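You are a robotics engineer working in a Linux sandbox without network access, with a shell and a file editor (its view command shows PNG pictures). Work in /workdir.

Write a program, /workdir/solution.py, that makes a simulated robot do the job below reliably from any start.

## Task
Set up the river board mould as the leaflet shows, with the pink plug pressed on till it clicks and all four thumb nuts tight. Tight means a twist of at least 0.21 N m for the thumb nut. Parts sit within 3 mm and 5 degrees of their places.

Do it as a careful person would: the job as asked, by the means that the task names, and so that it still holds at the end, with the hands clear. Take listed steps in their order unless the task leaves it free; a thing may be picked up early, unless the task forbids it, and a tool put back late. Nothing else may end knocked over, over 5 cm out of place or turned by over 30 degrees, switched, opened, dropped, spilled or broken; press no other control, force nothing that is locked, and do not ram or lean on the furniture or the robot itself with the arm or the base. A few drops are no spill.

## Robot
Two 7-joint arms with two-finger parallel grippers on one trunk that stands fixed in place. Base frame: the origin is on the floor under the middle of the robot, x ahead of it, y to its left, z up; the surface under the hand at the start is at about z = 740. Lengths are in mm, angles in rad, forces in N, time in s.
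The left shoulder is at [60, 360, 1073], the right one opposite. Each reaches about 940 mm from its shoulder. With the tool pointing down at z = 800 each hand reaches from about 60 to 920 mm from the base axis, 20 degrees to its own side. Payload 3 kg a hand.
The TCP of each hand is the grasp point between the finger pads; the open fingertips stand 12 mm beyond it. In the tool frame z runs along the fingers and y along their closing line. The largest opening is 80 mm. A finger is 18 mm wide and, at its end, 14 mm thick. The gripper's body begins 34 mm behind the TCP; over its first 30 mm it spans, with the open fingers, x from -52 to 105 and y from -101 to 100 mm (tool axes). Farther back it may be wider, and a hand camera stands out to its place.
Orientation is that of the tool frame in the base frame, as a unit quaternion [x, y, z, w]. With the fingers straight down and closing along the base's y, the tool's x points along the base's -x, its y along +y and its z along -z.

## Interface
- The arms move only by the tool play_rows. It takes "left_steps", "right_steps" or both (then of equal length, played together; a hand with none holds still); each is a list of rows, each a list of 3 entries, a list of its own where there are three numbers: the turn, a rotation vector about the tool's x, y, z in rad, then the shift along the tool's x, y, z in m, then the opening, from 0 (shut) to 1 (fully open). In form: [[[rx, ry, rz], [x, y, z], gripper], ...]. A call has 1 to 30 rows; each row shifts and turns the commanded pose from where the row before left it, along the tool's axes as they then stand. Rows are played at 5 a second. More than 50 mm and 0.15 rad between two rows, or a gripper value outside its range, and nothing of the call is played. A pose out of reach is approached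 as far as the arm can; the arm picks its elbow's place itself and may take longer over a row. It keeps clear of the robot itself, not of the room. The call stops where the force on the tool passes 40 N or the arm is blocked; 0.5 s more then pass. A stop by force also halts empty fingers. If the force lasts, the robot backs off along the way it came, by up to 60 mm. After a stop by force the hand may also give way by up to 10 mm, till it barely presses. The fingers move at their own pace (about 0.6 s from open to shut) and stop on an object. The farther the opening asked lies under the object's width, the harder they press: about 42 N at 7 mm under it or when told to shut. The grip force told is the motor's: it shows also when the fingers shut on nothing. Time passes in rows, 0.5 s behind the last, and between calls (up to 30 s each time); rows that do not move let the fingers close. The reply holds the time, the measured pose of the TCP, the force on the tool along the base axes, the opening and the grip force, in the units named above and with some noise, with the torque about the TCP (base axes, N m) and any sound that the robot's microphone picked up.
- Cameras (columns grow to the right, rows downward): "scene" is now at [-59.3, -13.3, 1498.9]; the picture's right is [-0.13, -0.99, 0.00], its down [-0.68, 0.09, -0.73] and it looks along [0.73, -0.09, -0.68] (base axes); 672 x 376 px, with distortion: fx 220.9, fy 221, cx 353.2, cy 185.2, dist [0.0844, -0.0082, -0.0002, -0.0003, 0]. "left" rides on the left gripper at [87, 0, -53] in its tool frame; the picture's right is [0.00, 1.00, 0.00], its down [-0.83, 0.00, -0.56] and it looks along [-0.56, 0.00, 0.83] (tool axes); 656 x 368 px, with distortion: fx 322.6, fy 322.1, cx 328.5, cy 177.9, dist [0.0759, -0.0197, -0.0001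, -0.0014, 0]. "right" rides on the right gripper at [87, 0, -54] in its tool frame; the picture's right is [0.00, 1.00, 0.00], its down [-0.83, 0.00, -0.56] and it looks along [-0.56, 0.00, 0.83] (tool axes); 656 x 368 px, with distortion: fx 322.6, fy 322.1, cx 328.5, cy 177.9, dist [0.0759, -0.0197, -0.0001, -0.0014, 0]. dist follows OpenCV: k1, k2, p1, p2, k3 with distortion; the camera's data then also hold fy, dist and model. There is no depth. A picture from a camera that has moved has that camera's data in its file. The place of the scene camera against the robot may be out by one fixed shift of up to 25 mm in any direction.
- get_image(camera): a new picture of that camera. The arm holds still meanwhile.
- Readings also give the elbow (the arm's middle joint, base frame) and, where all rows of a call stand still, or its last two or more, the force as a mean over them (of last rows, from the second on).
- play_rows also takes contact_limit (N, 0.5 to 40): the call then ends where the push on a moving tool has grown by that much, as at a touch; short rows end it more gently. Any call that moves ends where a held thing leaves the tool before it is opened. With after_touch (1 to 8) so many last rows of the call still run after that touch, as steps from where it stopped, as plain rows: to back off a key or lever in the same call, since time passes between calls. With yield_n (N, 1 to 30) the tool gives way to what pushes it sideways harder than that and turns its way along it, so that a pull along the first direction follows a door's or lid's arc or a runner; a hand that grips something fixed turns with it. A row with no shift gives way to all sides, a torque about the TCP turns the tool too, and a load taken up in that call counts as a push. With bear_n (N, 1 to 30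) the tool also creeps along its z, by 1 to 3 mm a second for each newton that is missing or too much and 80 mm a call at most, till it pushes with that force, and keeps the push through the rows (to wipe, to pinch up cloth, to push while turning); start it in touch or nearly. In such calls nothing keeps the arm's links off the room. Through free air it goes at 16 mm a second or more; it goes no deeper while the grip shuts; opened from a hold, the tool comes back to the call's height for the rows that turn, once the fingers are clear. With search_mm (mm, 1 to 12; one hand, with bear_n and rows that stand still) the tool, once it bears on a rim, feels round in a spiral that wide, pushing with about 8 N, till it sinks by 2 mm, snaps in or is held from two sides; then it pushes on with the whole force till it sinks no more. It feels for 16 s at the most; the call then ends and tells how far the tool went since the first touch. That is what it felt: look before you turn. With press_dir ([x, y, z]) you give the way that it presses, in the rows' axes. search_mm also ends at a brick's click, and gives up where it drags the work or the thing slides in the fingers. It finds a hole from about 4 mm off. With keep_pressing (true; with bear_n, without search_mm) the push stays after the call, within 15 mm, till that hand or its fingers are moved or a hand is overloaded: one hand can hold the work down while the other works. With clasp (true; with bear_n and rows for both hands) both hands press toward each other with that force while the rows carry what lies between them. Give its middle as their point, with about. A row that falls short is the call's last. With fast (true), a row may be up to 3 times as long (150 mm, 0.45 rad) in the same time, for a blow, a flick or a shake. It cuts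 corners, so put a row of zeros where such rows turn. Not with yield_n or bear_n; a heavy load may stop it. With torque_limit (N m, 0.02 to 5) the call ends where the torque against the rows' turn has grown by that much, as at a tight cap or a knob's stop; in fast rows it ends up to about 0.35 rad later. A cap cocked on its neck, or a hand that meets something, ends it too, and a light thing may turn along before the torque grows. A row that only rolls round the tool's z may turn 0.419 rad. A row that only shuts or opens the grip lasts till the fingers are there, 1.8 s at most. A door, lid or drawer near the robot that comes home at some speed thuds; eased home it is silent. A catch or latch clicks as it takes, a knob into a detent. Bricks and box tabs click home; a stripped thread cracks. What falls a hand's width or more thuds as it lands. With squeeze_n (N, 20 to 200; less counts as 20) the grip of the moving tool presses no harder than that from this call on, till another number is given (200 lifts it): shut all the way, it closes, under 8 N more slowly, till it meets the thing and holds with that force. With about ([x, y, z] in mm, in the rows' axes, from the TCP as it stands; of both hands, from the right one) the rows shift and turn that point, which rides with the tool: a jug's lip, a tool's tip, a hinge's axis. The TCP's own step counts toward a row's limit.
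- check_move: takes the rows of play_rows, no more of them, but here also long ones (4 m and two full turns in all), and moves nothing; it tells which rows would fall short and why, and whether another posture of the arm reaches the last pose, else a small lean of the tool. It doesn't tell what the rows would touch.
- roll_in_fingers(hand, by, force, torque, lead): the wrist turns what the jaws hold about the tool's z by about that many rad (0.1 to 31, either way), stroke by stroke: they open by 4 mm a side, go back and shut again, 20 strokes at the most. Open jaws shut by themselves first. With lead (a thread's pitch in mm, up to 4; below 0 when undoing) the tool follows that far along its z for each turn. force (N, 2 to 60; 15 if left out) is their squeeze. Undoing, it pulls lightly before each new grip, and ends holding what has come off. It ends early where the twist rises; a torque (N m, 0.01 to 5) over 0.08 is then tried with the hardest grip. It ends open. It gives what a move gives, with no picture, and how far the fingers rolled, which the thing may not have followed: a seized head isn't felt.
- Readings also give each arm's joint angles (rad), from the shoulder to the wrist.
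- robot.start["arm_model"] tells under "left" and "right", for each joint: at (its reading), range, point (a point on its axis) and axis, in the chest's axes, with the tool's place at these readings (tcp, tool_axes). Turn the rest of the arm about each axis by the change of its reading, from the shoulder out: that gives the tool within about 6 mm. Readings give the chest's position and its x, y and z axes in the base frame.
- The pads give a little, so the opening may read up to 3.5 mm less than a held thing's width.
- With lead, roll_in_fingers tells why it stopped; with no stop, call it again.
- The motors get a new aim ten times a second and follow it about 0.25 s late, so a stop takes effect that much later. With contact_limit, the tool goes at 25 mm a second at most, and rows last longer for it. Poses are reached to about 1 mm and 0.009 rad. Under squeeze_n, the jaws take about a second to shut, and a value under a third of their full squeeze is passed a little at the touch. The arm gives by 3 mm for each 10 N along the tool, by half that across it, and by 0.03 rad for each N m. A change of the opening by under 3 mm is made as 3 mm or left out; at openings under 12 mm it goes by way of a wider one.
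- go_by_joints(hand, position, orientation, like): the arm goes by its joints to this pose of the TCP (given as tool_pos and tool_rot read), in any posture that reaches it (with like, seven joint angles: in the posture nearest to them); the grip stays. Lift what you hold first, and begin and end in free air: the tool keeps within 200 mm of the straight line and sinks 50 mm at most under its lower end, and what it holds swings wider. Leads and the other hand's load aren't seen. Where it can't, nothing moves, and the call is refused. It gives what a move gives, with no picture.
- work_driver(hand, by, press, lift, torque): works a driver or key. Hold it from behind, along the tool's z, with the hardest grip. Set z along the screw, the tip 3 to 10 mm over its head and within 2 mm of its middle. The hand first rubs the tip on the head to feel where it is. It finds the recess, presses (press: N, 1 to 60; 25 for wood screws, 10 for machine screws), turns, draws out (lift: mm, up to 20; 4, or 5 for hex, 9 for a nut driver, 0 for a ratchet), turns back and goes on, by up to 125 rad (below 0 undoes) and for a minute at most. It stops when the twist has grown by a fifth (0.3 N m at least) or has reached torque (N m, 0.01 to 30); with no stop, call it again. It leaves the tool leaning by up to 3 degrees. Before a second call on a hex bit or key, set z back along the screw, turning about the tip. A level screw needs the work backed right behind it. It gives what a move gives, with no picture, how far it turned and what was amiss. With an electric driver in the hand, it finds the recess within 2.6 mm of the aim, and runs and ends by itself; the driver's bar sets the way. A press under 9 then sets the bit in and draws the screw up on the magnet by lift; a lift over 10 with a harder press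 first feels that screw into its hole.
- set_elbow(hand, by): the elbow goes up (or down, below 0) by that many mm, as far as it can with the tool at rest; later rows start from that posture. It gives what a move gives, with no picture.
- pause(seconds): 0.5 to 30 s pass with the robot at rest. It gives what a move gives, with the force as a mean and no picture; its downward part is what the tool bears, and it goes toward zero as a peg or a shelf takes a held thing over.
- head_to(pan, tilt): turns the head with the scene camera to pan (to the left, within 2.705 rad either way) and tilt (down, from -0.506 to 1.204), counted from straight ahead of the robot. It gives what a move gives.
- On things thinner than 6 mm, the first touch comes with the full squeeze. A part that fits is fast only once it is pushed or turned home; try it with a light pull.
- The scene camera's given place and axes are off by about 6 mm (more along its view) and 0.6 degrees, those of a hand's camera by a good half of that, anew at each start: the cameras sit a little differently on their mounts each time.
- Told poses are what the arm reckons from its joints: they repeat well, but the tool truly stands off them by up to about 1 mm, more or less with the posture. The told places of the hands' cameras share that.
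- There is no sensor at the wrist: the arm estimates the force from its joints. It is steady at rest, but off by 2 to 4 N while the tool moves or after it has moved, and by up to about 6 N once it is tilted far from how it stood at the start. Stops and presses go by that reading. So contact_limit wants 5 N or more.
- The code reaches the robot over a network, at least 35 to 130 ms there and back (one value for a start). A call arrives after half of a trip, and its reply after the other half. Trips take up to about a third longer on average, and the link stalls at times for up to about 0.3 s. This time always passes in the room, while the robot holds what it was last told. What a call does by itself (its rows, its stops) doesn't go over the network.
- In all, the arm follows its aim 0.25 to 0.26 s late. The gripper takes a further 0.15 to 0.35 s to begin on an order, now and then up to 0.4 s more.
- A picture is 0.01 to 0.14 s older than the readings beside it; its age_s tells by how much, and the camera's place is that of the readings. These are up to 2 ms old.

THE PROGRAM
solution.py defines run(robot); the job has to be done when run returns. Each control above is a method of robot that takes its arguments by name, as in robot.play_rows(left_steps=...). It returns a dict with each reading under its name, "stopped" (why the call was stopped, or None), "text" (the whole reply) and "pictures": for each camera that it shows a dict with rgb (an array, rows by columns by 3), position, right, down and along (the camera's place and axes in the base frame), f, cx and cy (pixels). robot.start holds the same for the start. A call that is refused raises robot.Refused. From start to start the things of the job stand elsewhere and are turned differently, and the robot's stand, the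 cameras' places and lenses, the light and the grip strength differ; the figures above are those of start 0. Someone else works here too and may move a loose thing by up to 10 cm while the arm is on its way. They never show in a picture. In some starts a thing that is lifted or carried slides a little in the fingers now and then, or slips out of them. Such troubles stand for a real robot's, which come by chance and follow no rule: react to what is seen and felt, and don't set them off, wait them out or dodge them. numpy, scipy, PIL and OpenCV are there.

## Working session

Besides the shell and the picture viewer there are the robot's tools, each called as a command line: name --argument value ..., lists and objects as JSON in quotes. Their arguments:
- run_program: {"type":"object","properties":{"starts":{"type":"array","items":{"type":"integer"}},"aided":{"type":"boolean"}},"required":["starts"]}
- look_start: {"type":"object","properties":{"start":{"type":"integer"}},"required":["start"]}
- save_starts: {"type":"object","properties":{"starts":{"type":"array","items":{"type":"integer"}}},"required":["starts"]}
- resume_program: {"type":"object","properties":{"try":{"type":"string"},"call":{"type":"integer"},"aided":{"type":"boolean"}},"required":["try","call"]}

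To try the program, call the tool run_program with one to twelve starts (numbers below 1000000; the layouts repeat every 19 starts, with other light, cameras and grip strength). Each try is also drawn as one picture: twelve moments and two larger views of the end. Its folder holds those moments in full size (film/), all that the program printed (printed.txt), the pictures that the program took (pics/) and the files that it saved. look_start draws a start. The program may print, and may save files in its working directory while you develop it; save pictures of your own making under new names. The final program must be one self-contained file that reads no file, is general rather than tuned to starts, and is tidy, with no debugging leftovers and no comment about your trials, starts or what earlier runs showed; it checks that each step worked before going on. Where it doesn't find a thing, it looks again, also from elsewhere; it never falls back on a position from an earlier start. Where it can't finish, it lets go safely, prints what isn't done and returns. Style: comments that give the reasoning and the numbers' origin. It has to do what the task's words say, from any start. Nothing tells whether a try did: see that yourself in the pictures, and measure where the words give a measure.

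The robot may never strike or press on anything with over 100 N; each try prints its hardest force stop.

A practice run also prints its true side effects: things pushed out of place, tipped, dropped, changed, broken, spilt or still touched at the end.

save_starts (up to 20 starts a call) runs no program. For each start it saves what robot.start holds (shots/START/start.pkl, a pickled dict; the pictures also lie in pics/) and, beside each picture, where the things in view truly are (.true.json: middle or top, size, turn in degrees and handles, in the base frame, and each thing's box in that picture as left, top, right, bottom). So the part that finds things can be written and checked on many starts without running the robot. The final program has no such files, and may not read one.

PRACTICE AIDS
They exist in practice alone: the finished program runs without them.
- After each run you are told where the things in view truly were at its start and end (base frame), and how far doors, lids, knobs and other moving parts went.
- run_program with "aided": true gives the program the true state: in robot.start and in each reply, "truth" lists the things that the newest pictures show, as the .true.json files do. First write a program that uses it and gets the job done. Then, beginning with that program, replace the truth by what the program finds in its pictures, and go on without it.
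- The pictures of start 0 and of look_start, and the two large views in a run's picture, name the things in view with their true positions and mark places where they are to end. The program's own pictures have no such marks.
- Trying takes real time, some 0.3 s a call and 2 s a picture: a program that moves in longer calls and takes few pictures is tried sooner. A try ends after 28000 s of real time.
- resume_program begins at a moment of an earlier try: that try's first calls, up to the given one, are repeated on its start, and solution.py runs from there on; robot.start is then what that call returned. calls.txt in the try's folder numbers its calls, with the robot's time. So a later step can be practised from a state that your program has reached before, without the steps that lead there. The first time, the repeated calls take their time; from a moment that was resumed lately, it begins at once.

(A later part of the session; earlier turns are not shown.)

View /workdir/dev/v.png

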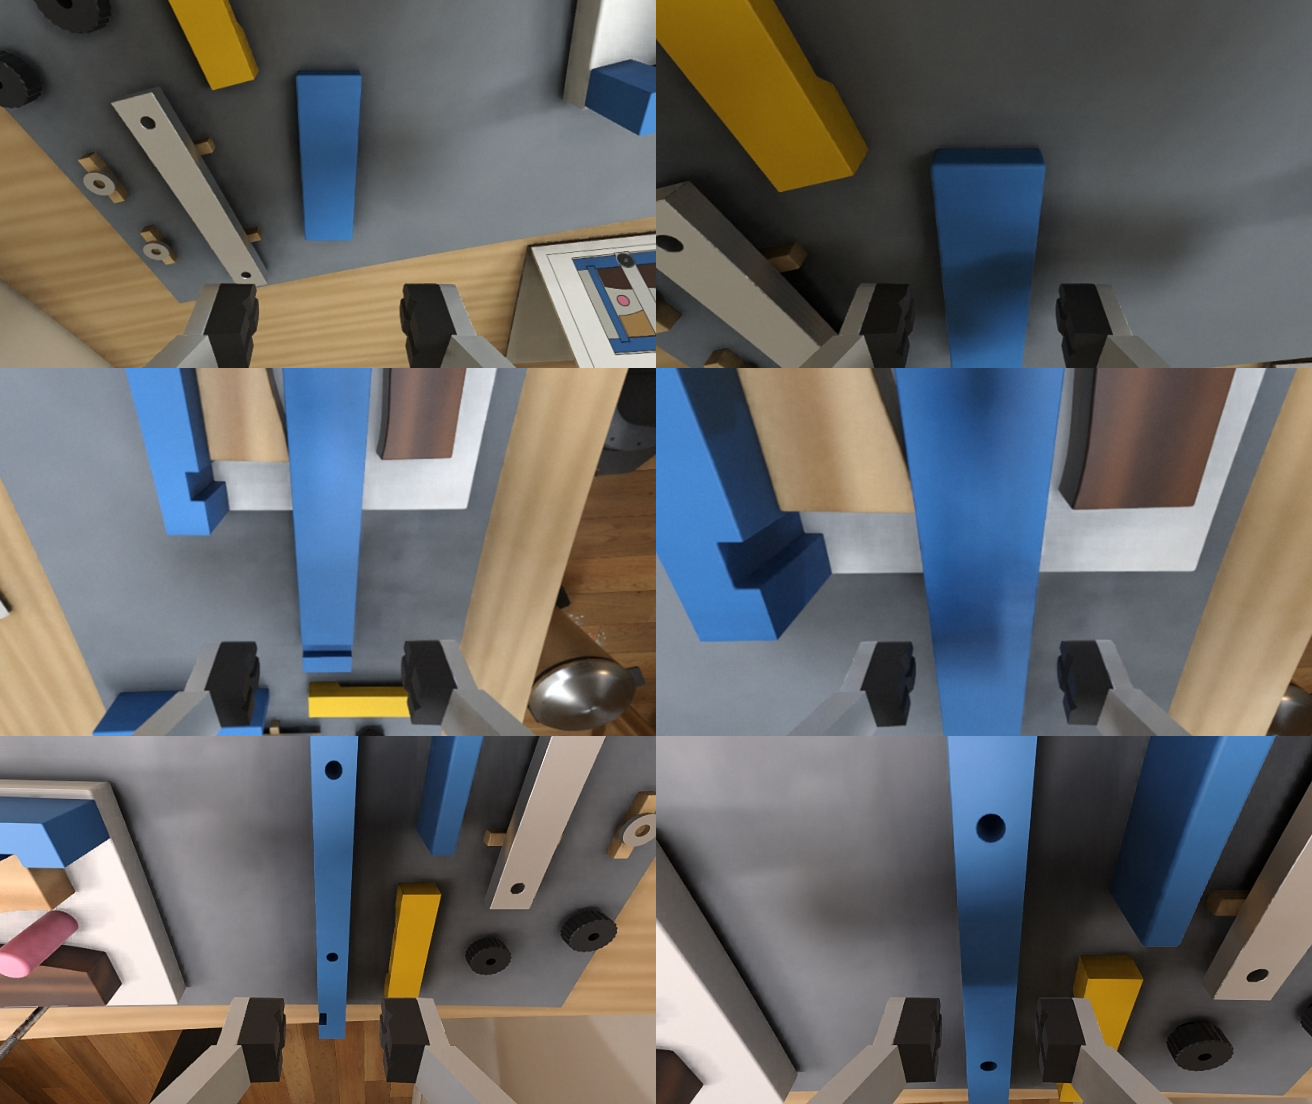

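```bash
cd /workdir; ls; ls src dev | head -120; wc -l src/*.py; cat dev/build.sh; cat dev/x15.py; cat dev/x3.py
```

```text
__pycache__
dev
pics
runs
shots
solution.py
src
start0
dev:
above.py
b1.py
b2.py
b3.py
b4.py
b5.py
ba.pkl
ba.py
build.sh
cal0.pkl
cal0.py
cal1.pkl
cal12.pkl
cal15.pkl
cal2.pkl
cal3.pkl
cal4.pkl
cal6.pkl
cal8.pkl
chk.py
dg.sh
dims.py
drop.py
e1.py
e2.py
e3.py
e4.py
e5.py
f1.py
f2.py
f3.py
g1.py
g2.py
g3.py
g4.py
geo.py
h1.py
h10.py
h11.py
h12.py
h13.py
h14.py
h15.py
h16.py
h17.py
h18.py
h19.py
h2.py
h3.py
h4.py
h5.py
h6.py
h7.py
h8.py
h9.py
i1.py
i2.py
i3.py
i4.py
i5.py
i6.py
i7.py
i8.py
i9.py
k22_1.pkl
k22_3.pkl
k25_13.pkl
last.py
lib0.py
log.py
m1.png
m2.png
mc.py
mc2.py
mont.py
mv.py
o1.txt
o2.txt
off.py
rect.py
rect2.py
sh.py
shapes0.py
show.py
src_017
src_018
src_025
src_032
src_035
src_041
src_044
st.py
stats.pkl
sub.py
t1.py
t10.py
t2.py
t3.py
t4.py
t5.py
t6.py
t7.py
t8.py
t9.py
tab.py
tab.txt
v.png
v2.png
vis0.py
which.txt
x1.py
x10.py
x11.py
x12.py
x13.py
x14.py
x15.py
x16.py
x2.py
    19 src/00_head.py
   186 src/10_geometry.py
   196 src/20_parts.py
   265 src/30_vision.py
   163 src/35_search.py
   191 src/40_arm.py
   139 src/50_plan.py
   228 src/60_bench.py
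   633 src/70_job.py
  2020 total
#!/bin/bash
# concatenates src/*.py (and an optional experiment file) into solution.py
cd /workdir
python3 - "$@" <<'P'
import glob,sys
parts=[open(f).read().strip('\n') for f in sorted(glob.glob('src/*.py'))+sys.argv[1:]]
open('solution.py','w').write('\n\n\n'.join(parts)+'\n')
P
python3 -m py_compile solution.py && wc -l solution.py
(cd /tmp && python3 -c "import runpy; runpy.run_path('/workdir/solution.py')['run']" && echo imports ok); python3 -m pyflakes solution.py 2>/dev/null | head
# resume helper: dev/which.txt = "RUN CALL KIND_TO_STOP_AFTER"
wrapm(Job,'turn_over',before=lambda s,l,g,t:note('==== PASS',l.thing.kind.name,l.thing.kind.roll/DEG,inverse(s.frame)@l.thing.pose,l.arm.name,l.hold.x,l.hold.tilt/DEG,g.hold.x,g.hold.tilt/DEG,inverse(s.frame)@g.goal))
def resumed(robot):
    run,call,stop=open('/workdir/dev/which.txt').read().strip().split(' ',2); call=int(call); s=int(run.split('start')[1])
    L=open('/workdir/runs/%s/log.txt'%run).read().split('\n'); R=pickle.load(open('/workdir/runs/%s/rec.pkl'%run,'rb')); first=pickle.load(open('/workdir/shots/%d/start.pkl'%(s%19),'rb'))
    now=dict(robot.pause(seconds=0.5)); robot.start=dict(first,**now); robot.start['arm_model']=first['arm_model']; STATE['last']=robot.start
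    job=Job(robot); K={k.name:k for k in [BASE,STICK,FENCE,*NEEDED]}; ids={v['id']:v['arm'] for v in R['views']}
    mounts={ids[i]:m for f in R['fits'] for i,m,_ in f['views']}; g=next(l for l in L if l.startswith('# gains'))
    for a,x in zip(job.arms,re.findall(r'\[(.*?)\]',g)): a.mount=mounts[a.name]; a.first_joints=list(first[a.name+'_joint angles']); a.gain=np.array(x.split(),np.float32)
    i=next(i for i,l in enumerate(L) if l.startswith('%d '%call))
    m=[m for m in (re.match(r'  fit (\d+) approach',x) for x in L[:i]) if m][-1]; f=R['fits'][int(m[1])]
    T=[Thing(K[n],p) for n,p in f['others']+f['group']]; fr=T[0].pose
    job.fixed=[t for t in T if t.kind in(STICK,FENCE)]; job.mould=[t for t in T[:-1] if t not in job.fixed and abs((inverse(fr)@t.pose)[0,3])<75 and abs((inverse(fr)@t.pose)[1,3])<125]
    job.loose=[t for t in T if t not in job.fixed+job.mould]; job.fences=np.array([210,545,545.]); job.shaken=True
    return job,stop
def carry_on(job,stop):
    try:
        for step in STEPS:
            while job.empty_places(step): job.persist(lambda: job.fit_next(step))
            if step.kind.name==stop: break
    except Trouble as e: job.undone.append(str(e))
    job.stand_clear(); print(job.report())
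def _run(robot): carry_on(*resumed(robot))
def off(arm,tool): return pose(tool[:3,:3]) @ inverse(tool) @ arm.tool @ inverse(pose(tool[:3,:3]))
def stock(s,r):
    note('stock %.0fs'%STATE['dt'],s.frame,{k.name:s.missing(k) for k in NEEDED if s.missing(k)},*[inverse(MOUNT)@a.mount for a in s.arms])
    note('  ',*[t.kind.name[:4]+str(np.rint(D6(inverse(s.frame)@t.pose)[[0,1,2,5]]).astype(int).tolist()).replace(' ','') for t in s.loose+s.fixed])
wrapm(Bench,'survey',after=stock,quiet=True); wrapm(Bench,'survey_again',after=stock,quiet=True)
wrapm(Job,'fit_part',before=lambda s,m,st,p:note('====',m.thing.kind.name,(inverse(s.frame)@m.thing.pose)[:2,3].round(),'->',p[:2,3],m.arm.name,m.hold.tool[:3,3],m.arm.heading(m.goal@m.grasp)/DEG,time.time()-T0))
wrapm(Job,'set_aside',before=lambda s,t,*c:note("==== STAGE",t.kind.name,len(c)),after=lambda s,r,t,*c:note('staged',inverse(s.frame)@t.pose,STATE['dt']))
wrapm(Job,'lower',after=lambda s,r,a,tool,rise,*b:note('lowered',r,'rise',rise,off(a,tool)))
def _w0(s,d): STATE['w']=s.tool
wrapm(Arm,'wiggle',before=_w0,after=lambda s,r,d:note('wiggle at',STATE['w'][2,3]-752,'moved',s.tool[:3,3]-STATE['w'][:3,3]))
wrapm(Job,'press_plug',after=lambda s,r,a,tool:note('pressed',off(a,tool)))
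wrapm(Job,'see_in_hand',after=lambda s,r,m,v,*a:note('held',m.held@m.grasp,'sup %.2f %.2f'%tuple(STATE['sups'][-2:])))
wrapm(Job,'lies_at',after=lambda s,r,t,p,v,**k:note('checked',r,t.kind.name,inverse(s.frame@p)@t.pose,'sup %.2f'%STATE['sups'][-1]))
wrapm(Job,'tighten',after=lambda s,r,m:note('tight',r,s.frame))
wrapm(Job,'drag',before=lambda s,m:note('==== DRAG',m.thing.kind.name,inverse(s.frame)@m.origin,inverse(s.frame)@m.goal,m.arm.name,m.arm.heading(m.goal@m.grasp)/DEG))
wrapm(Bench,'balance_colours',after=lambda s,r,v:note('gains',*[a.gain for a in s.arms]))
for n in('choose','let_go','take','make_room','set_down','inspect'): wrapm(Job,n)
_run=run; T0=time.time()
def run(robot):
    try: _run(Logged(robot))
    except Exception:
        import traceback; traceback.print_exc(file=LOG); raise
    finally: note('END',time.time()-T0); dump()
def _bs(s,r,p,out):
    v=s.arms[int((s.frame@p)[1,3]>0)].view; P=[]
    for side in(-1,1):
        g=np.array([[(x,side*(12+o),0) for x in range(-48,49,4)] for o in(0,1,2,3,4,5)]); _,gr,bl=np.moveaxis(v.sample(v.project(carry(s.frame@p,g)))+5,-1,0)
        P.append((np.log(bl/gr)<-.87).sum(axis=1))
    note('shows',r,p[1,3],out,*P)
wrapm(Job,'block_shows',after=_bs)
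wrapm(Job,'push_over',before=lambda s,t:note('==== PUSH',t.kind.name,(inverse(s.frame)@t.pose)[:3,3],t.pose[:3,2]))
```

```bash
cd /workdir; cat src/00_head.py src/10_geometry.py src/20_parts.py
```

```text
"""Sets up the river board mould as its leaflet shows.

The hand cameras find the parts by their outlines. Each part is then taken, seen again in the
fingers together with the mould, lowered by feel and checked where it lies. After any trouble the
robot lets go, looks over the bench anew and repeats the step.
"""

import collections
import contextlib
import copy
import functools
import itertools

import cv2
import numpy as np
from numpy.linalg import inv as inverse, norm
from scipy.optimize import linear_sum_assignment
from scipy.spatial.transform import Rotation

# ---------------------------------------------------------------- geometry
# Poses are 4 x 4 matrices; lengths are in mm and angles in rad.

DEG, QUARTER = np.pi / 180, np.pi / 2
UP = np.array([0.0, 0.0, 1.0])
FAR = 35.0                                  # distances between bodies are told up to this


def pose(rotation=np.eye(3), position=(0, 0, 0)):
    result = np.eye(4)
    result[:3, :3], result[:3, 3] = rotation, position
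    return result


def shift(x, y, z):
    return pose(position=(x, y, z))


def turn(x, y, z):
    """The pose that turns by a rotation vector."""
    return pose(cv2.Rodrigues(np.array([x, y, z], float))[0])


def level(x, y, z, yaw=0.0):
    return shift(x, y, z) @ turn(0, 0, yaw)


def from_twist(twist):
    return shift(*twist[:3]) @ turn(*twist[3:])


def to_twist(frame):
    return np.r_[frame[:3, 3], Rotation.from_matrix(frame[:3, :3]).as_rotvec()]


def carry(frame, points):
    return np.asarray(points) @ frame[:3, :3].T + frame[:3, 3]


def yaw_of(frame):
    return np.arctan2(frame[1, 0] - frame[0, 1], frame[0, 0] + frame[1, 1])


def lean_of(frame):
    return np.arccos(np.clip(frame[2, 2], -1, 1))


def wrap(angle, period=2 * np.pi):
    return (angle + period / 2) % period - period / 2


def dot(a, b):
    return np.sum(a * b, axis=-1)


def unit(vectors):
    return vectors / np.maximum(norm(vectors, axis=-1, keepdims=True), 1e-9)


def rectangle(x0, x1, y0, y1):
    return np.array([[x0, y0], [x1, y0], [x1, y1], [x0, y1]], float)


def circle(x, y, radius, count):
    angles = np.arange(count) * 2 * np.pi / count
    return np.c_[x + radius * np.cos(angles), y + radius * np.sin(angles)]


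def along(a, b, step):
    """Points about a step apart between a and b, none at the corners themselves."""
    count = max(1, round(norm(b - a) / step))
    return a + np.outer((np.arange(count) + 0.5) / count, b - a)


class Shape:
    """A rigid body: the edges that a camera sees of it, and convex solids that fill it."""

    def __init__(self):
        # An edge sample: its place and direction, the normals of its two faces, the ways
        # across these faces, and how far the picture may differ from the model there.
        self.edges = np.zeros((0, 7, 3))
        self.rods = []                      # cylinders, whose outline depends on the view
        self.solids = []                    # (normals, offsets): inside, normals . p < offsets
        self.bounds, self.radius = None, 0  # the box (in that form) and the ball round them all
        self.skin = np.zeros((0, 3))        # points round their sides and in their middles

    def add_edge(self, points, direction, normals, ways, slack=0.0):
        rest = np.array([direction, *normals, *ways, [slack, 0, 0]], float)
        rows = [np.vstack([point, rest]) for point in points]
        self.edges = np.concatenate([self.edges, rows])

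    def outline(self, polygon, z0, z1, step=3.0, bottom=True):
        """The edges of an upright prism; the polygon runs anticlockwise."""
        ring = np.c_[polygon, np.zeros(len(polygon))]
        sides = np.roll(ring, -1, axis=0) - ring
        outward = unit(np.cross(sides, UP))
        rise, width = UP * (z1 - z0), np.ptp(polygon, axis=0).min()
        for i, (start, side, out) in enumerate(zip(ring, sides, outward)):
            points = along(start, start + side, step)
            self.add_edge(points + UP * z1, unit(side), (UP, out), (-out * width, -rise))
            if bottom:                      # the shadow under a thing blurs its lower edge
                self.add_edge(points + UP * z0, unit(side), (-UP, out), (-out * width, rise), 0.5)
            if np.cross(unit(sides[i - 1]), unit(side))[2] > 0.7:
                self.add_edge(along(start + UP * z0, start + UP * z1, step), UP,
                              (outward[i - 1], out), (-sides[i - 1], side))
        return self

    def fill(self, polygon, z0, z1, upper=None):
        """A convex solid that hides things and takes up room; it tapers to an upper polygon."""
        low, high = (np.c_[ring, np.full(len(ring), z)] for ring, z in
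                     ((polygon, z0), (polygon if upper is None else upper, z1)))
        outward = unit(np.cross(np.roll(low, -1, axis=0) - low, high - low))
        self.solids.append((np.vstack([outward, UP, -UP]), np.r_[dot(outward, low), z1, -z0]))
        for ring in np.linspace(low, high, 2 + int((z1 - z0) / 6)):
            rim = [along(a, b, 6) for a, b in zip(ring, np.roll(ring, -1, axis=0))]
            self.skin = np.vstack([self.skin, ring, *rim])
        self.skin = np.vstack([self.skin, (low + high).mean(axis=0) / 2])
        axes = np.vstack([np.eye(3), -np.eye(3)])
        self.bounds = axes, (self.skin @ axes.T).max(axis=0)
        self.radius = norm(self.skin, axis=1).max()
        return self

    def box(self, length, width, z0, z1, bottom=True):
        polygon = rectangle(-length / 2, length / 2, -width / 2, width / 2)
        return self.outline(polygon, z0, z1, bottom=bottom).fill(polygon, z0, z1)

    def rod(self, x, y, radius, z0, z1, top=True, bottom=True, slack=0.0):
        count, rise = max(12, int(3.5 * radius)), UP * (z1 - z0)
        for out in np.c_[circle(0, 0, 1, count), np.zeros(count)]:
            point, direction, across = out * radius + [x, y, 0], np.cross(UP, out), -out * radius
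            if top:
                self.add_edge([point + UP * z1], direction, (UP, out), (across, -rise), slack)
            if bottom:
                self.add_edge([point + UP * z0], direction, (-UP, out), (across, rise), 0.5)
        self.rods.append((x, y, radius, z0, z1, slack))
        return self.fill(circle(x, y, radius, 12), z0, z1)

    def far_rim(self, x, y, radius, z, slack):
        """Of the end of a rod that is rounded or chamfered only the far side shows as an edge."""
        for out in np.c_[circle(0, 0, 1, 24), np.zeros(24)]:
            self.add_edge([out * radius + [x, y, z]], np.cross(UP, out), (-out, -out),
                          (-2 * radius * out, -2 * radius * out), slack)
        return self

    def hole(self, x, y, radius, z):
        for out in np.c_[circle(0, 0, 1, 16), np.zeros(16)]:
            self.add_edge([out * radius + [x, y, z]], np.cross(out, UP), (UP, UP),
                          (2 * radius * out, -2 * radius * out))
        return self

    def seen_from(self, eye):
        """The edge samples that face an eye (given in the body's own frame)."""
        sight = unit(eye - self.edges[:, 0])
        facing = dot(self.edges[:, 2:4], sight[:, None])
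        samples = [self.edges[facing.max(axis=1) > 0.03]]
        for x, y, radius, z0, z1, slack in self.rods:
            distance = np.hypot(eye[0] - x, eye[1] - y)
            for side in (-1, 1) if distance > 1.5 * radius else ():
                angle = np.arctan2(eye[1] - y, eye[0] - x) + side * np.arccos(radius / distance)
                out = np.array([np.cos(angle), np.sin(angle), 0])
                foot, toward = out * radius + [x, y, 0], side * np.cross(out, UP)
                rest = [UP, toward, -toward, -2 * radius * out, -2 * radius * out, [slack, 0, 0]]
                samples.append([[point, *rest] for point in
                                along(foot + UP * (z0 + 0.5), foot + UP * (z1 - 0.5), 2.0)])
        return np.concatenate(samples)

    def hides(self, eye, points, margin):
        """Which points lie behind the body, grown by a margin, as seen from the eye."""
        def crossed(rays, normals, offsets):
            rate, room = rays @ normals.T, offsets + margin - normals @ eye
            cut = room / np.where(abs(rate) < 1e-9, 1e-9, rate)
            enter = np.where(rate < -1e-9, cut, 0).max(axis=1)
            return enter < np.minimum(np.where(rate > -1e-9, cut, 1).min(axis=1), 1)

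        hidden = crossed(points - eye, *self.bounds)
        if hidden.any():
            rays = points[hidden] - eye
            hidden[hidden] = np.any([crossed(rays, *solid) for solid in self.solids], axis=0)
        return hidden

    def distance(self, points):
        """About how far the nearest of the points is from the body; below 0 inside it."""
        normals, offsets = self.bounds
        points = points[(points @ normals.T - offsets).max(axis=1) < FAR]
        return min([FAR] + [(points @ normals.T - offsets).max(axis=1).min()
                            for normals, offsets in self.solids if len(points)])
# ---------------------------------------------------------------- the kit
# Sizes were measured in close pictures of the parts. A part's frame lies in the middle of its
# underside, with x along it. The mould's frame lies under the middle of its base, on the mat:
# x runs from the side marked FRONT to the back, y to the left.

PLATE, WALL_TOP, BAR_TOP, STUD_TOP = 20.0, 56.0, 66.0, 81.0     # heights over the mat
STUDS = [(x, y) for y in (55, -55) for x in (-67, 67)]
PIN = (0, -90)
PAD = 9.0                                   # half a finger's width
TIP = 12.0                                  # the fingertips stand this far beyond the TCP
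FINGERTIPS = np.c_[rectangle(-PAD, PAD, -14.5, 14.5), np.full(4, TIP)]   # their corners when shut
# The slabs' widths, every 6 mm along them.
MAPLE_WIDTHS = [37.9, 37.4, 36.4, 35.2, 33.6, 31.9, 30.4, 29.5, 29.0, 29.4, 30.1, 31.4, 32.8,
                34.0, 35.0, 35.6, 36.0, 36.1, 36.1, 36.4, 37.0, 37.9, 39.0, 40.3, 41.4, 42.2,
                42.4, 41.9, 40.9, 39.4, 37.7, 36.1, 34.7, 33.6, 33.2, 33.0, 33.0]
WALNUT_WIDTHS = [33.2, 32.4, 31.7, 31.4, 31.6, 31.8, 31.9, 31.9, 31.7, 31.3, 30.8, 30.3, 30.3,
                 30.7, 31.7, 33.1, 34.8, 36.7, 38.6, 39.9, 40.7, 40.8, 40.5, 39.9, 39.1, 38.4,
                 38.1, 38.0, 38.2, 38.2, 38.2, 37.9, 37.1, 35.9, 34.2, 32.5, 31.0]


def base_shape():
    """A plate on low feet. Of a stud's chamfered end only the far rim shows as a sharp edge."""
    shape = Shape().box(160, 280, 3.3, PLATE)
    for x, y in STUDS:
        shape.rod(x, y, 3, PLATE, STUD_TOP - 1, top=False, bottom=False)
        shape.far_rim(x, y, 3, STUD_TOP - 0.9, 0.15)
    return shape.rod(*PIN, 4, PLATE, PLATE + 9, top=False, bottom=False)


def mirrored(half):
    """A polygon from the corners of its half at +x."""
    return np.array(half + [(-x, y) for x, y in half[::-1]])


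def long_wall_shape():
    """Its two grooves face +y."""
    near, far = 109.2, 122.8
    shape = Shape().outline(
        mirrored([(140, -10), (140, 10), (far, 10), (far, 4), (near, 4), (near, 10)]), 0, 36)
    for x0, x1, y1 in (-140, 140, 4), (-140, -far, 10), (-near, near, 10), (far, 140, 10):
        shape.fill(rectangle(x0, x1, -10, y1), 0, 36)
    return shape.hole(-55, 0, 3.75, 36).hole(55, 0, 3.75, 36)


def slab_shape(widths, side):
    """Its wavy edge faces +y (side 1) or -y (side -1)."""
    x, half = np.linspace(-108, 108, len(widths)), max(widths) / 2
    wave = np.c_[x, side * (np.array(widths) - half)]
    polygon = np.vstack([[(-108, -side * half), (108, -side * half)], wave[::-1]])
    shape = Shape().outline(polygon[::side], 0, 20)
    for i in range(0, len(x) - 1, 3):
        piece = np.array([(x[i], -side * half), (x[i + 3], -side * half), wave[i + 3], wave[i]])
        shape.fill(piece[::side], 0, 20)
    return shape


def end_wall_shape(width, height):
    """Its edges are rounded, which makes it look a little smaller and blurs them."""
    half = width / 2
    shape = Shape().outline(rectangle(-61.8, 61.8, 0.15 - half, half - 0.15), 0.2, height - 0.2)
    shape.edges[:, 6, 0] = 0.3
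    return shape.fill(rectangle(-62, 62, -half, half), 0, height)


def press_block_shape():
    """A bridge on two feet."""
    shape = Shape().outline(rectangle(-53, 53, -12, 12), 0, 16, bottom=False)
    for x0, x1, z0 in (-53, 53, 6), (-53, -29, 0), (29, 53, 0):
        shape.fill(rectangle(x0, x1, -12, 12), z0, 16)
    return shape


def block_on_side_shape():
    shape = Shape().outline(mirrored([(53, -8), (53, 8), (29, 8), (29, 2)]), 0, 24)
    for x0, x1, y1 in (-53, 53, 2), (-53, -29, 8), (29, 53, 8):
        shape.fill(rectangle(x0, x1, -8, y1), 0, 24)
    return shape


def block_on_back_shape():
    shape = Shape()
    for x0, x1, z1 in (-29, 29, 10), (-53, -29, 16), (29, 53, 16):
        shape.outline(rectangle(x0, x1, -12, 12), 0, z1).fill(rectangle(x0, x1, -12, 12), 0, z1)
    return shape


def plug_shape(squeezed):
    """Its top is rounded, so only the far rim shows. It is rubber, and narrower in a grip."""
    radius, slack = (8.6, 0.5) if squeezed else (9, 0.2)
    return Shape().rod(0, 0, radius, 0, 39.6, top=False, slack=slack).far_rim(0, 0, 8.9, 39.6, 0.2)


def nut_shape(upright):
    """A knurled wheel on a narrow boss."""
    wheel, boss = ((5, 16), (0, 5)) if upright else ((0, 11), (11, 16))
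    shape = Shape().rod(0, 0, 13.7, *wheel, slack=0.25).hole(0, 0, 3.1, 16)
    return shape.rod(0, 0, 7, *boss, top=not upright, slack=0.25)


def finger_shape(gap, blur=0.0):
    """Both fingers in the tool frame: they are twice as thick at the roots as at the tips."""
    shape = Shape()
    for side in (-1, 1):
        root, tip = (rectangle(-half - blur, half + blur,
                               *sorted(side * (gap / 2 + y) for y in (-blur, thickness + blur)))
                     for half, thickness in ((PAD + 1.5, 28), (PAD, 14.5)))
        shape.fill(root, -34, TIP + blur, tip)
    return shape


@functools.lru_cache(maxsize=None)
def hand_shape(gap):
    """The fingers, the gripper's body, the block on its one side and the camera with its strut."""
    shape = finger_shape(gap)
    for x0, x1, half, z in ((-21, 21, 101, -34), (-52, 0, 17, -46), (72, 106, 17, -44),
                            (0, 75, 17, -60)):
        shape.fill(rectangle(x0, x1, -half, half), -85, z)
    return shape


class Kind:
    """A kind of part.

    The period is the turn after which it looks the same (0: any turn). The hue is log(red / green)
    and log(blue / green) in pictures, give or take the cast. The tips are the heights on it down
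    to which the fingertips may reach, the best one first.
    """

    def __init__(self, name, shape, period, hue=(0, 0), tips=(), cast=0.12):
        self.name, self.shape, self.period, self.tips = name, shape, period, tips
        self.hue, self.hue_spread = hue, cast + 0.25 * np.abs(hue)
        self.size = np.ptp(shape.skin, axis=0)
        self.turns = [turn(0, 0, yaw) for yaw in np.arange(0, 2 * np.pi - 1e-6, period or 15 * DEG)]
        self.facings = (0, np.pi) if period > np.pi else (0,)     # turned round, it may differ
        self.upright, self.stances = self, [self]

    def may_lie(self, roll, shape, period, tips):
        """Adds a stance in which a fall may leave the part: rolled so far about its length."""
        other = Kind(self.name, shape, period, self.hue, tips)
        other.upright, other.roll = self, roll
        other.righted = (shift(0, 0, other.size[2] / 2) @ turn(roll, 0, 0)
                         @ shift(0, 0, -self.size[2] / 2))        # the upright frame in its own
        self.stances.append(other)


class Thing:
    def __init__(self, kind, frame):
        self.kind, self.shape, self.pose = kind, kind.shape, frame

    def moved(self, motion):
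        return Thing(self.kind, motion @ self.pose)

    def distance(self, shape, frame):
        """About how far it is from another body; below 0 where the two overlap."""
        between = inverse(self.pose) @ frame
        if norm(between[:3, 3]) > self.shape.radius + shape.radius + FAR:
            return FAR
        return min(self.shape.distance(carry(between, shape.skin)),
                   shape.distance(carry(inverse(between), self.shape.skin)))


@contextlib.contextmanager
def supposed(thing, frame):
    """Lets a thing lie elsewhere for a while, in thought."""
    actual, thing.pose = thing.pose, frame
    yield
    thing.pose = actual


GREY, BLUE = (0.0, -0.03), (-0.56, 0.37)
WHITE = (225, 222, 215)                     # the base in a picture without a cast
BASE = Kind("mould base", base_shape(), 2 * np.pi, GREY, cast=0.3)    # sought before that is known
PLUG = Kind("plug", plug_shape(False), 0, (0.4, 0.15), (20, 25))
SQUEEZED_PLUG = Kind("plug", plug_shape(True), 0)
WALNUT = Kind("walnut slab", slab_shape(WALNUT_WIDTHS, 1), 2 * np.pi, (0.27, -0.17), (7, 9))
MAPLE = Kind("maple slab", slab_shape(MAPLE_WIDTHS, -1), 2 * np.pi, (0.18, -0.34), (7, 9))
LONG_WALL = Kind("long wall", long_wall_shape(), 2 * np.pi, BLUE, (23, 25.5))
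END_WALL = Kind("end wall", end_wall_shape(12, 36), np.pi, BLUE, (23, 25.5))
BLOCK = Kind("press block", press_block_shape(), np.pi, (0.2, -1.4), (4, 6))
# The room in which a block lies that has been shifted by up to 5 mm to either side.
STRAY_BLOCK = Kind("press block", Shape().box(106, 34, 0, 16), np.pi, tips=BLOCK.tips)
BAR = Kind("clamp bar", Shape().box(164, 24, 0, 10).hole(-67, 0, 4, 10).hole(67, 0, 4, 10),
           np.pi, GREY, (2, 4))
WASHER = Kind("washer", Shape().rod(0, 0, 9, 0, 3).hole(0, 0, 3.3, 3), 0, (0.08, -0.13), (-3, 0.4))
NUT = Kind("thumb nut", nut_shape(True), 0, GREY, (4, 6))
STICK = Kind("stick", Shape().box(40, 8, 0, 8), np.pi, (0.25, -0.4))
FENCE = Kind("fence", Shape().fill(rectangle(0, 20, -600, 600), 0, 200), 0)
# Walls, bars and washers are the same upside down. The grooves of a long wall that lies on its
# side are left out: which way they face is seen once it stands again.
LONG_WALL.may_lie(QUARTER, Shape().box(280, 36, 0, 20), np.pi, (5, 8))
END_WALL.may_lie(QUARTER, end_wall_shape(36, 12), np.pi, (2.5, 4))
WALNUT.may_lie(np.pi, slab_shape(WALNUT_WIDTHS, -1), 2 * np.pi, WALNUT.tips)
MAPLE.may_lie(np.pi, slab_shape(MAPLE_WIDTHS, 1), 2 * np.pi, MAPLE.tips)
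BLOCK.may_lie(QUARTER, block_on_side_shape(), 2 * np.pi, (11, 13))
BLOCK.may_lie(np.pi, block_on_back_shape(), np.pi, (2.5, 4))
NUT.may_lie(np.pi, nut_shape(False), 0, (2.5, 4))
```

```bash
cd /workdir; cp -r src dev/src_049; echo "044_start88 115 maple slab" > dev/which.txt; dev/build.sh dev/log.py dev/x3.py dev/x15.py; cat src/50_plan.py src/60_bench.py
```

```text
2153 solution.py
imports ok
# ---------------------------------------------------------------- choosing a grip

ROOM = 1.5                                  # the least room between the hand and anything
HOVER = ROOM + 0.6                          # a height at which the fingertips surely have that
TAKING, LEAVING, PASSING = 10.0, 6.0, 16.0  # the opening beyond a part's width
CARRY = 135.0                               # the TCP over the mat: a held wall clears the studs
MEETING = (10, 200, 200)                    # in the mould's frame: where the hands pass a part on
TILTS = np.arange(-25, 31, 5) * DEG


class Hold:
    """A way to hold a part from above, across its width, at a place x along it.

    The hand may tilt about its closing line, which reaches farther; it grips less well then.
    """

    def __init__(self, kind, x, tip, tilt, yaw):
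        def span(half):
            outline = kind.shape.edges[:, 0]
            return outline[abs(outline[:, 0] - x) < half, 1]

        self.width, contact = np.ptp(span(PAD)), (max(tip, 0) + kind.size[2]) / 2
        self.taking, self.leaving = self.width + TAKING, self.width + LEAVING
        centre = (x, span(PAD).min() + self.width / 2, contact)
        self.x, self.tilt, self.yaw = x, tilt, yaw
        self.lowest = tip - PAD * abs(np.sin(tilt))
        self.tool = upright(centre, yaw, tilt) @ shift(0, 0, (contact - tip) / np.cos(tilt) - TIP)
        # Where the fingertips reach under the part, it is let go that much over its place.
        self.drop = max(0.0, HOVER - self.lowest)
        # A slab swivels in the fingers where its wavy edge meets only the rim of a pad.
        slant = (self.width - np.ptp(span(4))) * bool(kind.period)
        self.cost = abs(x) / 40 + abs(tilt) / (15 * DEG) + abs(tip - kind.tips[0]) / 6 + 3 * slant

    def holding(self, gap):
        """Whether shut fingers have the part; the pads give by up to 3.5 mm."""
        return -4.5 < gap - self.width < 2


class Touch:
    """Stands in for a hold: the shut fingers hover over the middle of a part's top."""

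    taking = leaving = drop = lowest = 0.0

    def __init__(self, kind, tilt, yaw):
        self.tool = (upright((0, 0, kind.size[2] + HOVER), yaw, tilt)
                     @ shift(PAD * np.sign(tilt), 0, -TIP))
        self.cost = abs(tilt) / (15 * DEG)


@functools.lru_cache(maxsize=None)
def holds(kind, farthest=40):
    """More than 40 mm from its middle a long part may droop, so that is only a last resort."""
    offsets = [x for x in range(-farthest, farthest + 1, 5)
               if not x or (kind.period and abs(x) + PAD < kind.size[0] / 2)]
    ways = list(itertools.product(offsets, kind.tips, TILTS, kind.facings))
    if kind is WASHER:                      # flat on the mat, the pads' lower corners have to do
        ways += [(-6 * np.sign(tilt), kind.tips[1] + PAD * abs(np.sin(tilt)), tilt, 0)
                 for tilt in TILTS if tilt]
    return [Hold(kind, *way) for way in ways]


def touches(kind):
    return [Touch(kind, tilt, yaw) for tilt in TILTS for yaw in np.arange(4) * QUARTER]


def has_room(tool, opening, things, floor):
    hand = hand_shape(round(opening))
    nearest_first = sorted(things, key=lambda thing: norm(thing.pose[:3, 3] - tool[:3, 3]))
    return (carry(tool, hand.skin)[:, 2].min() > floor + ROOM
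            and all(thing.distance(hand, tool) > ROOM for thing in nearest_first))


class Move:
    """One arm's way to bring a thing from its origin to a goal."""

    def __init__(self, cost, arm, hold, thing, take, leave):
        self.cost, self.arm, self.hold, self.thing = cost, arm, hold, thing
        self.grasp = inverse(thing.pose) @ take     # the tool in the thing's frame, as planned
        self.held = inverse(self.grasp)             # the thing in the tool's frame, as last seen
        self.origin, self.goal = thing.pose, leave @ self.held
        self.seat = None                            # the goal in the mould's frame, if it is there


def best_move(arms, thing, goal, ways, others, mat):
    """The easiest move of a thing to a goal by one of some holds, or None if there is none."""
    kind, options = thing.kind, []
    for arm in arms:
        ends = []
        for frame, leaving in ((thing.pose, False), (goal, True)):
            tools = np.array([frame @ spin for spin in kind.turns]) @ np.array(
                [shift(0, 0, hold.drop * leaving) @ hold.tool for hold in ways])[:, None]
            raised = tools.copy()
            raised[..., 2, 3] = mat + CARRY
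            strain = np.maximum(arm.strain(tools), arm.strain(raised))
            costs = np.where(strain < 1, 1.5 * strain + 0.05 * abs(arm.posture(tools)[1]), np.inf)
            ends.append([[(cost[i], tool[i]) for i in np.argsort(cost) if cost[i] < np.inf]
                         for cost, tool in zip(costs, tools)])
        options += [(hold.cost + takes[0][0] + leaves[0][0], arm, hold, takes, leaves)
                    for hold, takes, leaves in zip(ways, *ends) if takes and leaves]

    def first_free(poses, opening, frame, allowance=0.0):
        things, floor = others + [Thing(kind, frame)], min(mat, frame[2, 3])
        return next((tool for _, tool in poses
                     if has_room(shift(0, 0, allowance) @ tool, opening, things, floor)), None)

    for cost, arm, hold, takes, leaves in sorted(options, key=lambda option: option[0]):
        # In taking a thing, the fingertips may all but touch what it lies on.
        take = first_free(takes, hold.taking, thing.pose, hold.drop * (hold.lowest > 0))
        leave = None if take is None else first_free(leaves, hold.leaving, goal)
        if leave is not None:
            return Move(cost, arm, hold, thing, take, leave)
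    return None


def meeting(lift, place):
    """The pose of a fallen thing in which one hand can offer it to the other.

    It lies along the robot's x, rolled half of its way back: so the hand leans to its own side.
    """
    rolled = turn(-lift.arm.side * lift.thing.kind.roll / 2, 0, 0)
    return shift(*place) @ rolled @ turn(0, 0, -lift.hold.yaw) @ lift.hold.tool @ lift.held


def taking_over(lift, taker, hold):
    """The tool's pose in which the other hand can hold an offered thing the right way up, or None.

    It too leans to its own side, with its last joint well off its ends. The hands keep 10 mm
    apart; at a nut, where their fingers cross, there is room for 3 mm only.
    """
    kind, hand = lift.thing.kind, hand_shape(round(hold.width + PASSING))
    giver = Thing(Kind("hand", hand_shape(round(lift.hold.width + PASSING)), np.pi),
                  lift.goal @ lift.grasp)
    for same, spin in itertools.product(kind.turns[:2], kind.upright.turns):
        tool = lift.goal @ same @ kind.righted @ spin @ hold.tool
        if (tool[1, 2] * taker.side < 0 and abs(taker.posture(tool)[1]) < 100 * DEG
                and taker.strain(tool) < 0.5
                and giver.distance(hand, tool) > (10 if kind.period else 3)):
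            return tool
    return None
# ---------------------------------------------------------------- the bench

SLAB_EDGE = 55.4            # the leaflet draws it at 56; this leaves the walls room to go down
BLOCK_Y = 55.5              # the bars lie at 55; turning the nuts draws the blocks a little inward
SLAB_TOP = PLATE + 20
GROOVE = 116.0
BAR_PLACES = [level(0, y, WALL_TOP) for y in (55, -55)]
# The leaflet's steps: the part, its places in the mould's frame, the height at which it first
# meets the pin, stud, groove or walls that guide it, and the heights of sharp ledges on its way.
Step = collections.namedtuple("Step", "kind places entry ledges", defaults=[()])
STEPS = [
    Step(PLUG, [level(*PIN, PLATE)], PLATE + 10),
    Step(WALNUT, [level(max(WALNUT_WIDTHS) / 2 - SLAB_EDGE, 0, PLATE, -QUARTER)], PLATE),
    Step(MAPLE, [level(SLAB_EDGE - max(MAPLE_WIDTHS) / 2, 0, PLATE, -QUARTER)], PLATE),
    Step(LONG_WALL, [level(-67, 0, PLATE, -QUARTER), level(67, 0, PLATE, QUARTER)], STUD_TOP,
         [WALL_TOP]),
    Step(END_WALL, [level(0, y, PLATE) for y in (GROOVE, -GROOVE)], WALL_TOP, [WALL_TOP, SLAB_TOP]),
    Step(BLOCK, [level(0, y, SLAB_TOP) for y in (BLOCK_Y, -BLOCK_Y)], WALL_TOP),
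    Step(BAR, BAR_PLACES, STUD_TOP),
    Step(WASHER, [level(x, y, BAR_TOP) for x, y in STUDS], STUD_TOP),
    Step(NUT, [level(x, y, BAR_TOP + 3) for x, y in STUDS], STUD_TOP),
]
NEEDED = {step.kind: len(step.places) for step in STEPS}
SLABS = (MAPLE, WALNUT)
LARGE, SMALL = (LONG_WALL, *SLABS, BAR, END_WALL, BLOCK), (PLUG, NUT, WASHER)
TABLE = 740.0               # about; the robot's description says so
# Each hand's looks over its side of the bench: how far out from the base's middle, from what
# distance, and the tool's inward yaw and tilt in degrees. They are turned widely against each
# other so that they show every part from several sides and bring out the camera's mount.
LOOKS = [(300, 300, 0, 10), (330, 300, 90, 10), (170, 300, 170, 25), (70, 260, 100, -5),
         (60, 260, -50, 10)]
# From one round of looks to the next they are moved ahead, outward and turned by this much.
# None takes the hand far beyond the kit, since the bench stands in a corner of the room.
ELSEWHERE = [(40, 0, 0), (0, 20, -25), (60, -40, 20), (-50, -20, -10)]


class Bench:
    """What is known of the things on the bench, and the looks that find it out."""

    def __init__(self, robot):
        self.robot = robot
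        self.arms = [Arm(robot, name) for name in ("right", "left")]
        self.mould = []     # the base, then the parts that are in their places
        self.loose = []     # the parts that still lie about
        self.fixed = []     # what else the hands have to keep off
        self.fences = None  # how far a hand may go ahead, left and right, in the mould's frame
        self.rounds = itertools.cycle(ELSEWHERE)

    @property
    def frame(self):
        return self.mould[0].pose

    @property
    def mat(self):
        return self.frame[2, 3] if self.mould else TABLE

    @property
    def parts(self):
        return self.mould + self.loose

    def around(self, thing=None):
        return [other for other in self.parts + self.fixed if other is not thing]

    def missing(self, kind):
        return NEEDED[kind] - sum(thing.kind.upright is kind for thing in self.parts)

    def make_way(self, arm=None):
        """Readies one arm for work, with the other out of its way."""
        for other in self.arms:
            if other is not arm or arm.drift > 0.7:
                other.go_home()

    def arm_near(self, frame):
        """The arm on that side of the bench, ready for work."""
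        arm = self.arms[int(frame[1, 3] > 0)]
        self.make_way(arm)
        return arm

    def look_over(self, looks):
        ahead, aside, turned = next(self.rounds)
        views = []
        for arm in self.arms:
            self.make_way(arm)
            arm.opening = FULL_OPENING
            for out, distance, yaw, tilt in looks:
                point = carry(self.frame, [ahead, arm.side * (out + aside), 20])
                inward = -arm.side * (yaw + turned)
                views.append(arm.look_at(point, distance, inward * DEG, tilt * DEG))
        self.make_way()
        return views

    def look_closely(self, spot):
        """Three looks at a spot on the bench, with the hand's whole width inside the fences."""
        x, y, _ = (inverse(self.frame) @ spot)[:3, 3]
        _, left, right = self.fences - 100
        point = carry(self.frame, [min(x, ON_THE_MAT[1]), np.clip(y, -right, left), 0])
        arm = self.arm_near(spot)
        return [arm.look_at(point, 220, yaw * DEG, 10 * DEG) for yaw in (-50, 0, 50)]

    def find_base(self):
        """The head camera shows about where the base is; a hand's tells its height by its size."""
        pictures = self.robot.start["pictures"]
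        for pan in (0.0, -0.6, 0.6, None):
            for _, rough in candidates(BASE, [View(None, pictures["scene"])],
                                       shift(600, 0, TABLE), (300, 600), 4, 1):
                view = self.arm_near(rough).look_at(rough[:3, 3] + [0, 0, 30], 400, 0, 10 * DEG)
                _, frame = max(
                    (found for z in range(-24, 41, 8) for found in
                     candidates(BASE, [view], shift(*rough[:2, 3], TABLE + z), (90, 90), 3, 1)),
                    key=lambda found: found[0])
                if plain(Fit([Thing(BASE, frame)], [view], [], lying(BASE, 3, 1, 4)), BASE):
                    self.mould = [Thing(BASE, frame)]
                    return view
            if pan is not None:
                self.make_way()
                self.robot.head_to(pan=pan, tilt=0.75)
                pictures = self.robot.get_image(camera="scene")["pictures"]
        raise Trouble("the mould base is not to be seen")

    def balance_colours(self, views):
        """Sets each hand camera's gains by the base, which is white and as yet bare."""
        spots = carry(self.frame, np.c_[circle(0, 0, 50, 60), np.full(60, PLATE)])[None]
        for arm in self.arms:
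            own = [(view, view.project(spots)) for view in views if view.arm is arm]
            colours = np.vstack([view.sample(at)[view.contains(at)] for view, at in own])
            if len(colours):
                arm.gain *= WHITE / np.median(colours, axis=0)

    def survey(self):
        """The first look at everything, which also tells how the hand cameras sit."""
        views = [self.find_base()]
        base = self.mould[0]
        base.pose = base.pose @ turn(0, 0, wrap(yaw_of(base.pose), np.pi) - yaw_of(base.pose))
        views += self.look_over(LOOKS)
        self.balance_colours(views)
        calibrate(views, self.mould, (5, 4, 2, 1.5))
        self.find_mould_anew(views)
        for kinds in (LARGE, SMALL):
            self.find_loose(kinds, views)
            calibrate(views, self.parts, (2, 1.5, 1.2, 1))
        self.note_surroundings(views)
        if any(map(self.missing, NEEDED)):
            self.survey_again()

    def survey_again(self):
        """Keeps what still lies where it was, and looks for the rest."""
        views = self.look_over(LOOKS[:3])
        self.find_mould_anew(views)
        for thing in list(self.loose):
            fit = Fit([thing], views, self.around(), lying(thing.kind, 1.5, 1))
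            thing.pose = fit.pose
            if not plain(fit, thing.kind):
                self.loose.remove(thing)
        self.find_loose(LARGE + SMALL, views)
        if any(map(self.missing, NEEDED)):
            self.search_thoroughly(views)
        self.note_surroundings(views)

    def search_thoroughly(self, views):
        """Adds more looks to the views, and finds parts that lie in other ways than they did."""
        views += self.look_over(LOOKS[2:])
        for kind in filter(self.missing, SMALL):
            for blot in blots(kind, views, self.frame, 0, self.around()):
                views += self.look_closely(blot)
        self.find_loose(LARGE + SMALL, views)
        for kind in filter(self.missing, LARGE + SMALL):
            fallen = (find_on_edge(kind, views, self.frame, self.around())
                      if kind in (WASHER, NUT) else None)
            fallen = fallen or find_fallen(kind, views, self.frame, self.parts)
            if fallen:
                self.loose.append(fallen)

    def find_mould_anew(self, views):
        """Only the pin tells the base's ends apart, so both ways round are tried."""
        def fit_at(frame):
            group = [thing.moved(frame @ inverse(self.frame)) for thing in self.mould]
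            return Fit(group, views, self.loose, lying(BASE, 2, 1))

        for search in (False, True):
            frames = ([frame for _, frame in candidates(BASE, views, self.frame, (130, 130), 2, 3)]
                      if search else [self.frame])
            fit = max((fit_at(frame @ turn(0, 0, flip)) for frame in frames for flip in (0, np.pi)),
                      key=lambda fit: fit.support)
            if fit.support > 0.75:
                frame = level(*fit.pose[:2, 3], self.mat, yaw_of(fit.pose))
                self.move_mould(frame @ inverse(self.frame))
                return
        raise Trouble("the mould is not to be seen")

    def move_mould(self, motion):
        for thing in self.mould:
            thing.pose = motion @ thing.pose

    def find_loose(self, kinds, views):
        for kind in kinds:
            if self.missing(kind):
                self.loose += find(kind, self.missing(kind), views, self.frame, self.parts)

    def sticks_under(self, thing, views):
        """A bar lies across two sticks, 80 mm apart; a washer on one, whose way has to be seen."""
        ground = level(*thing.pose[:2, 3], self.mat, yaw_of(thing.pose))
        if thing.kind is BAR:
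            return [ground @ level(x, 0, 0, QUARTER) for x in (-40, 40)]
        return [frame for _, frame in candidates(STICK, views, ground, (6, 6), 1, 1)]

    def note_surroundings(self, views):
        """The sticks under the bars and washers, and fences round the kit.

        The leaflet leans behind the kit and the room's wall may be beside it; the pictures do not
        tell how far off. So a hand keeps within 100 mm, half its width, of the kit as it lay at
        first. For a part that has come to lie farther out it may go only as far as it has to.
        """
        self.fixed = [thing for thing in self.fixed if thing.kind is STICK]
        for thing in self.loose:
            height = thing.pose[2, 3] - self.mat - STICK.size[2]
            if (thing.kind in (BAR, WASHER) and abs(height) < 3 and lean_of(thing.pose) < 2 * DEG
                    and all(thing.distance(stick.shape, stick.pose) > 4 for stick in self.fixed)):
                self.fixed += [Thing(STICK, frame) for frame in self.sticks_under(thing, views)]
        first = self.fences is None
        limits = [] if first else [self.fences]
        for thing in self.parts:
            x, y, _ = carry(inverse(self.frame) @ thing.pose, thing.shape.skin).T
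            aside = 100 if first or thing.kind.period else 45     # at a round part it can turn
            limits.append([x.max() + 25, y.max() + aside, aside - y.min()])
        self.fences = np.max(limits, axis=0)
        for distance, yaw, lean in zip(self.fences, (0, QUARTER, -QUARTER), (15 * DEG, 0, 0)):
            self.fixed.append(Thing(FENCE, self.frame @ turn(0, 0, yaw) @ shift(distance, 0, 0)
                                    @ turn(0, lean, 0)))
```

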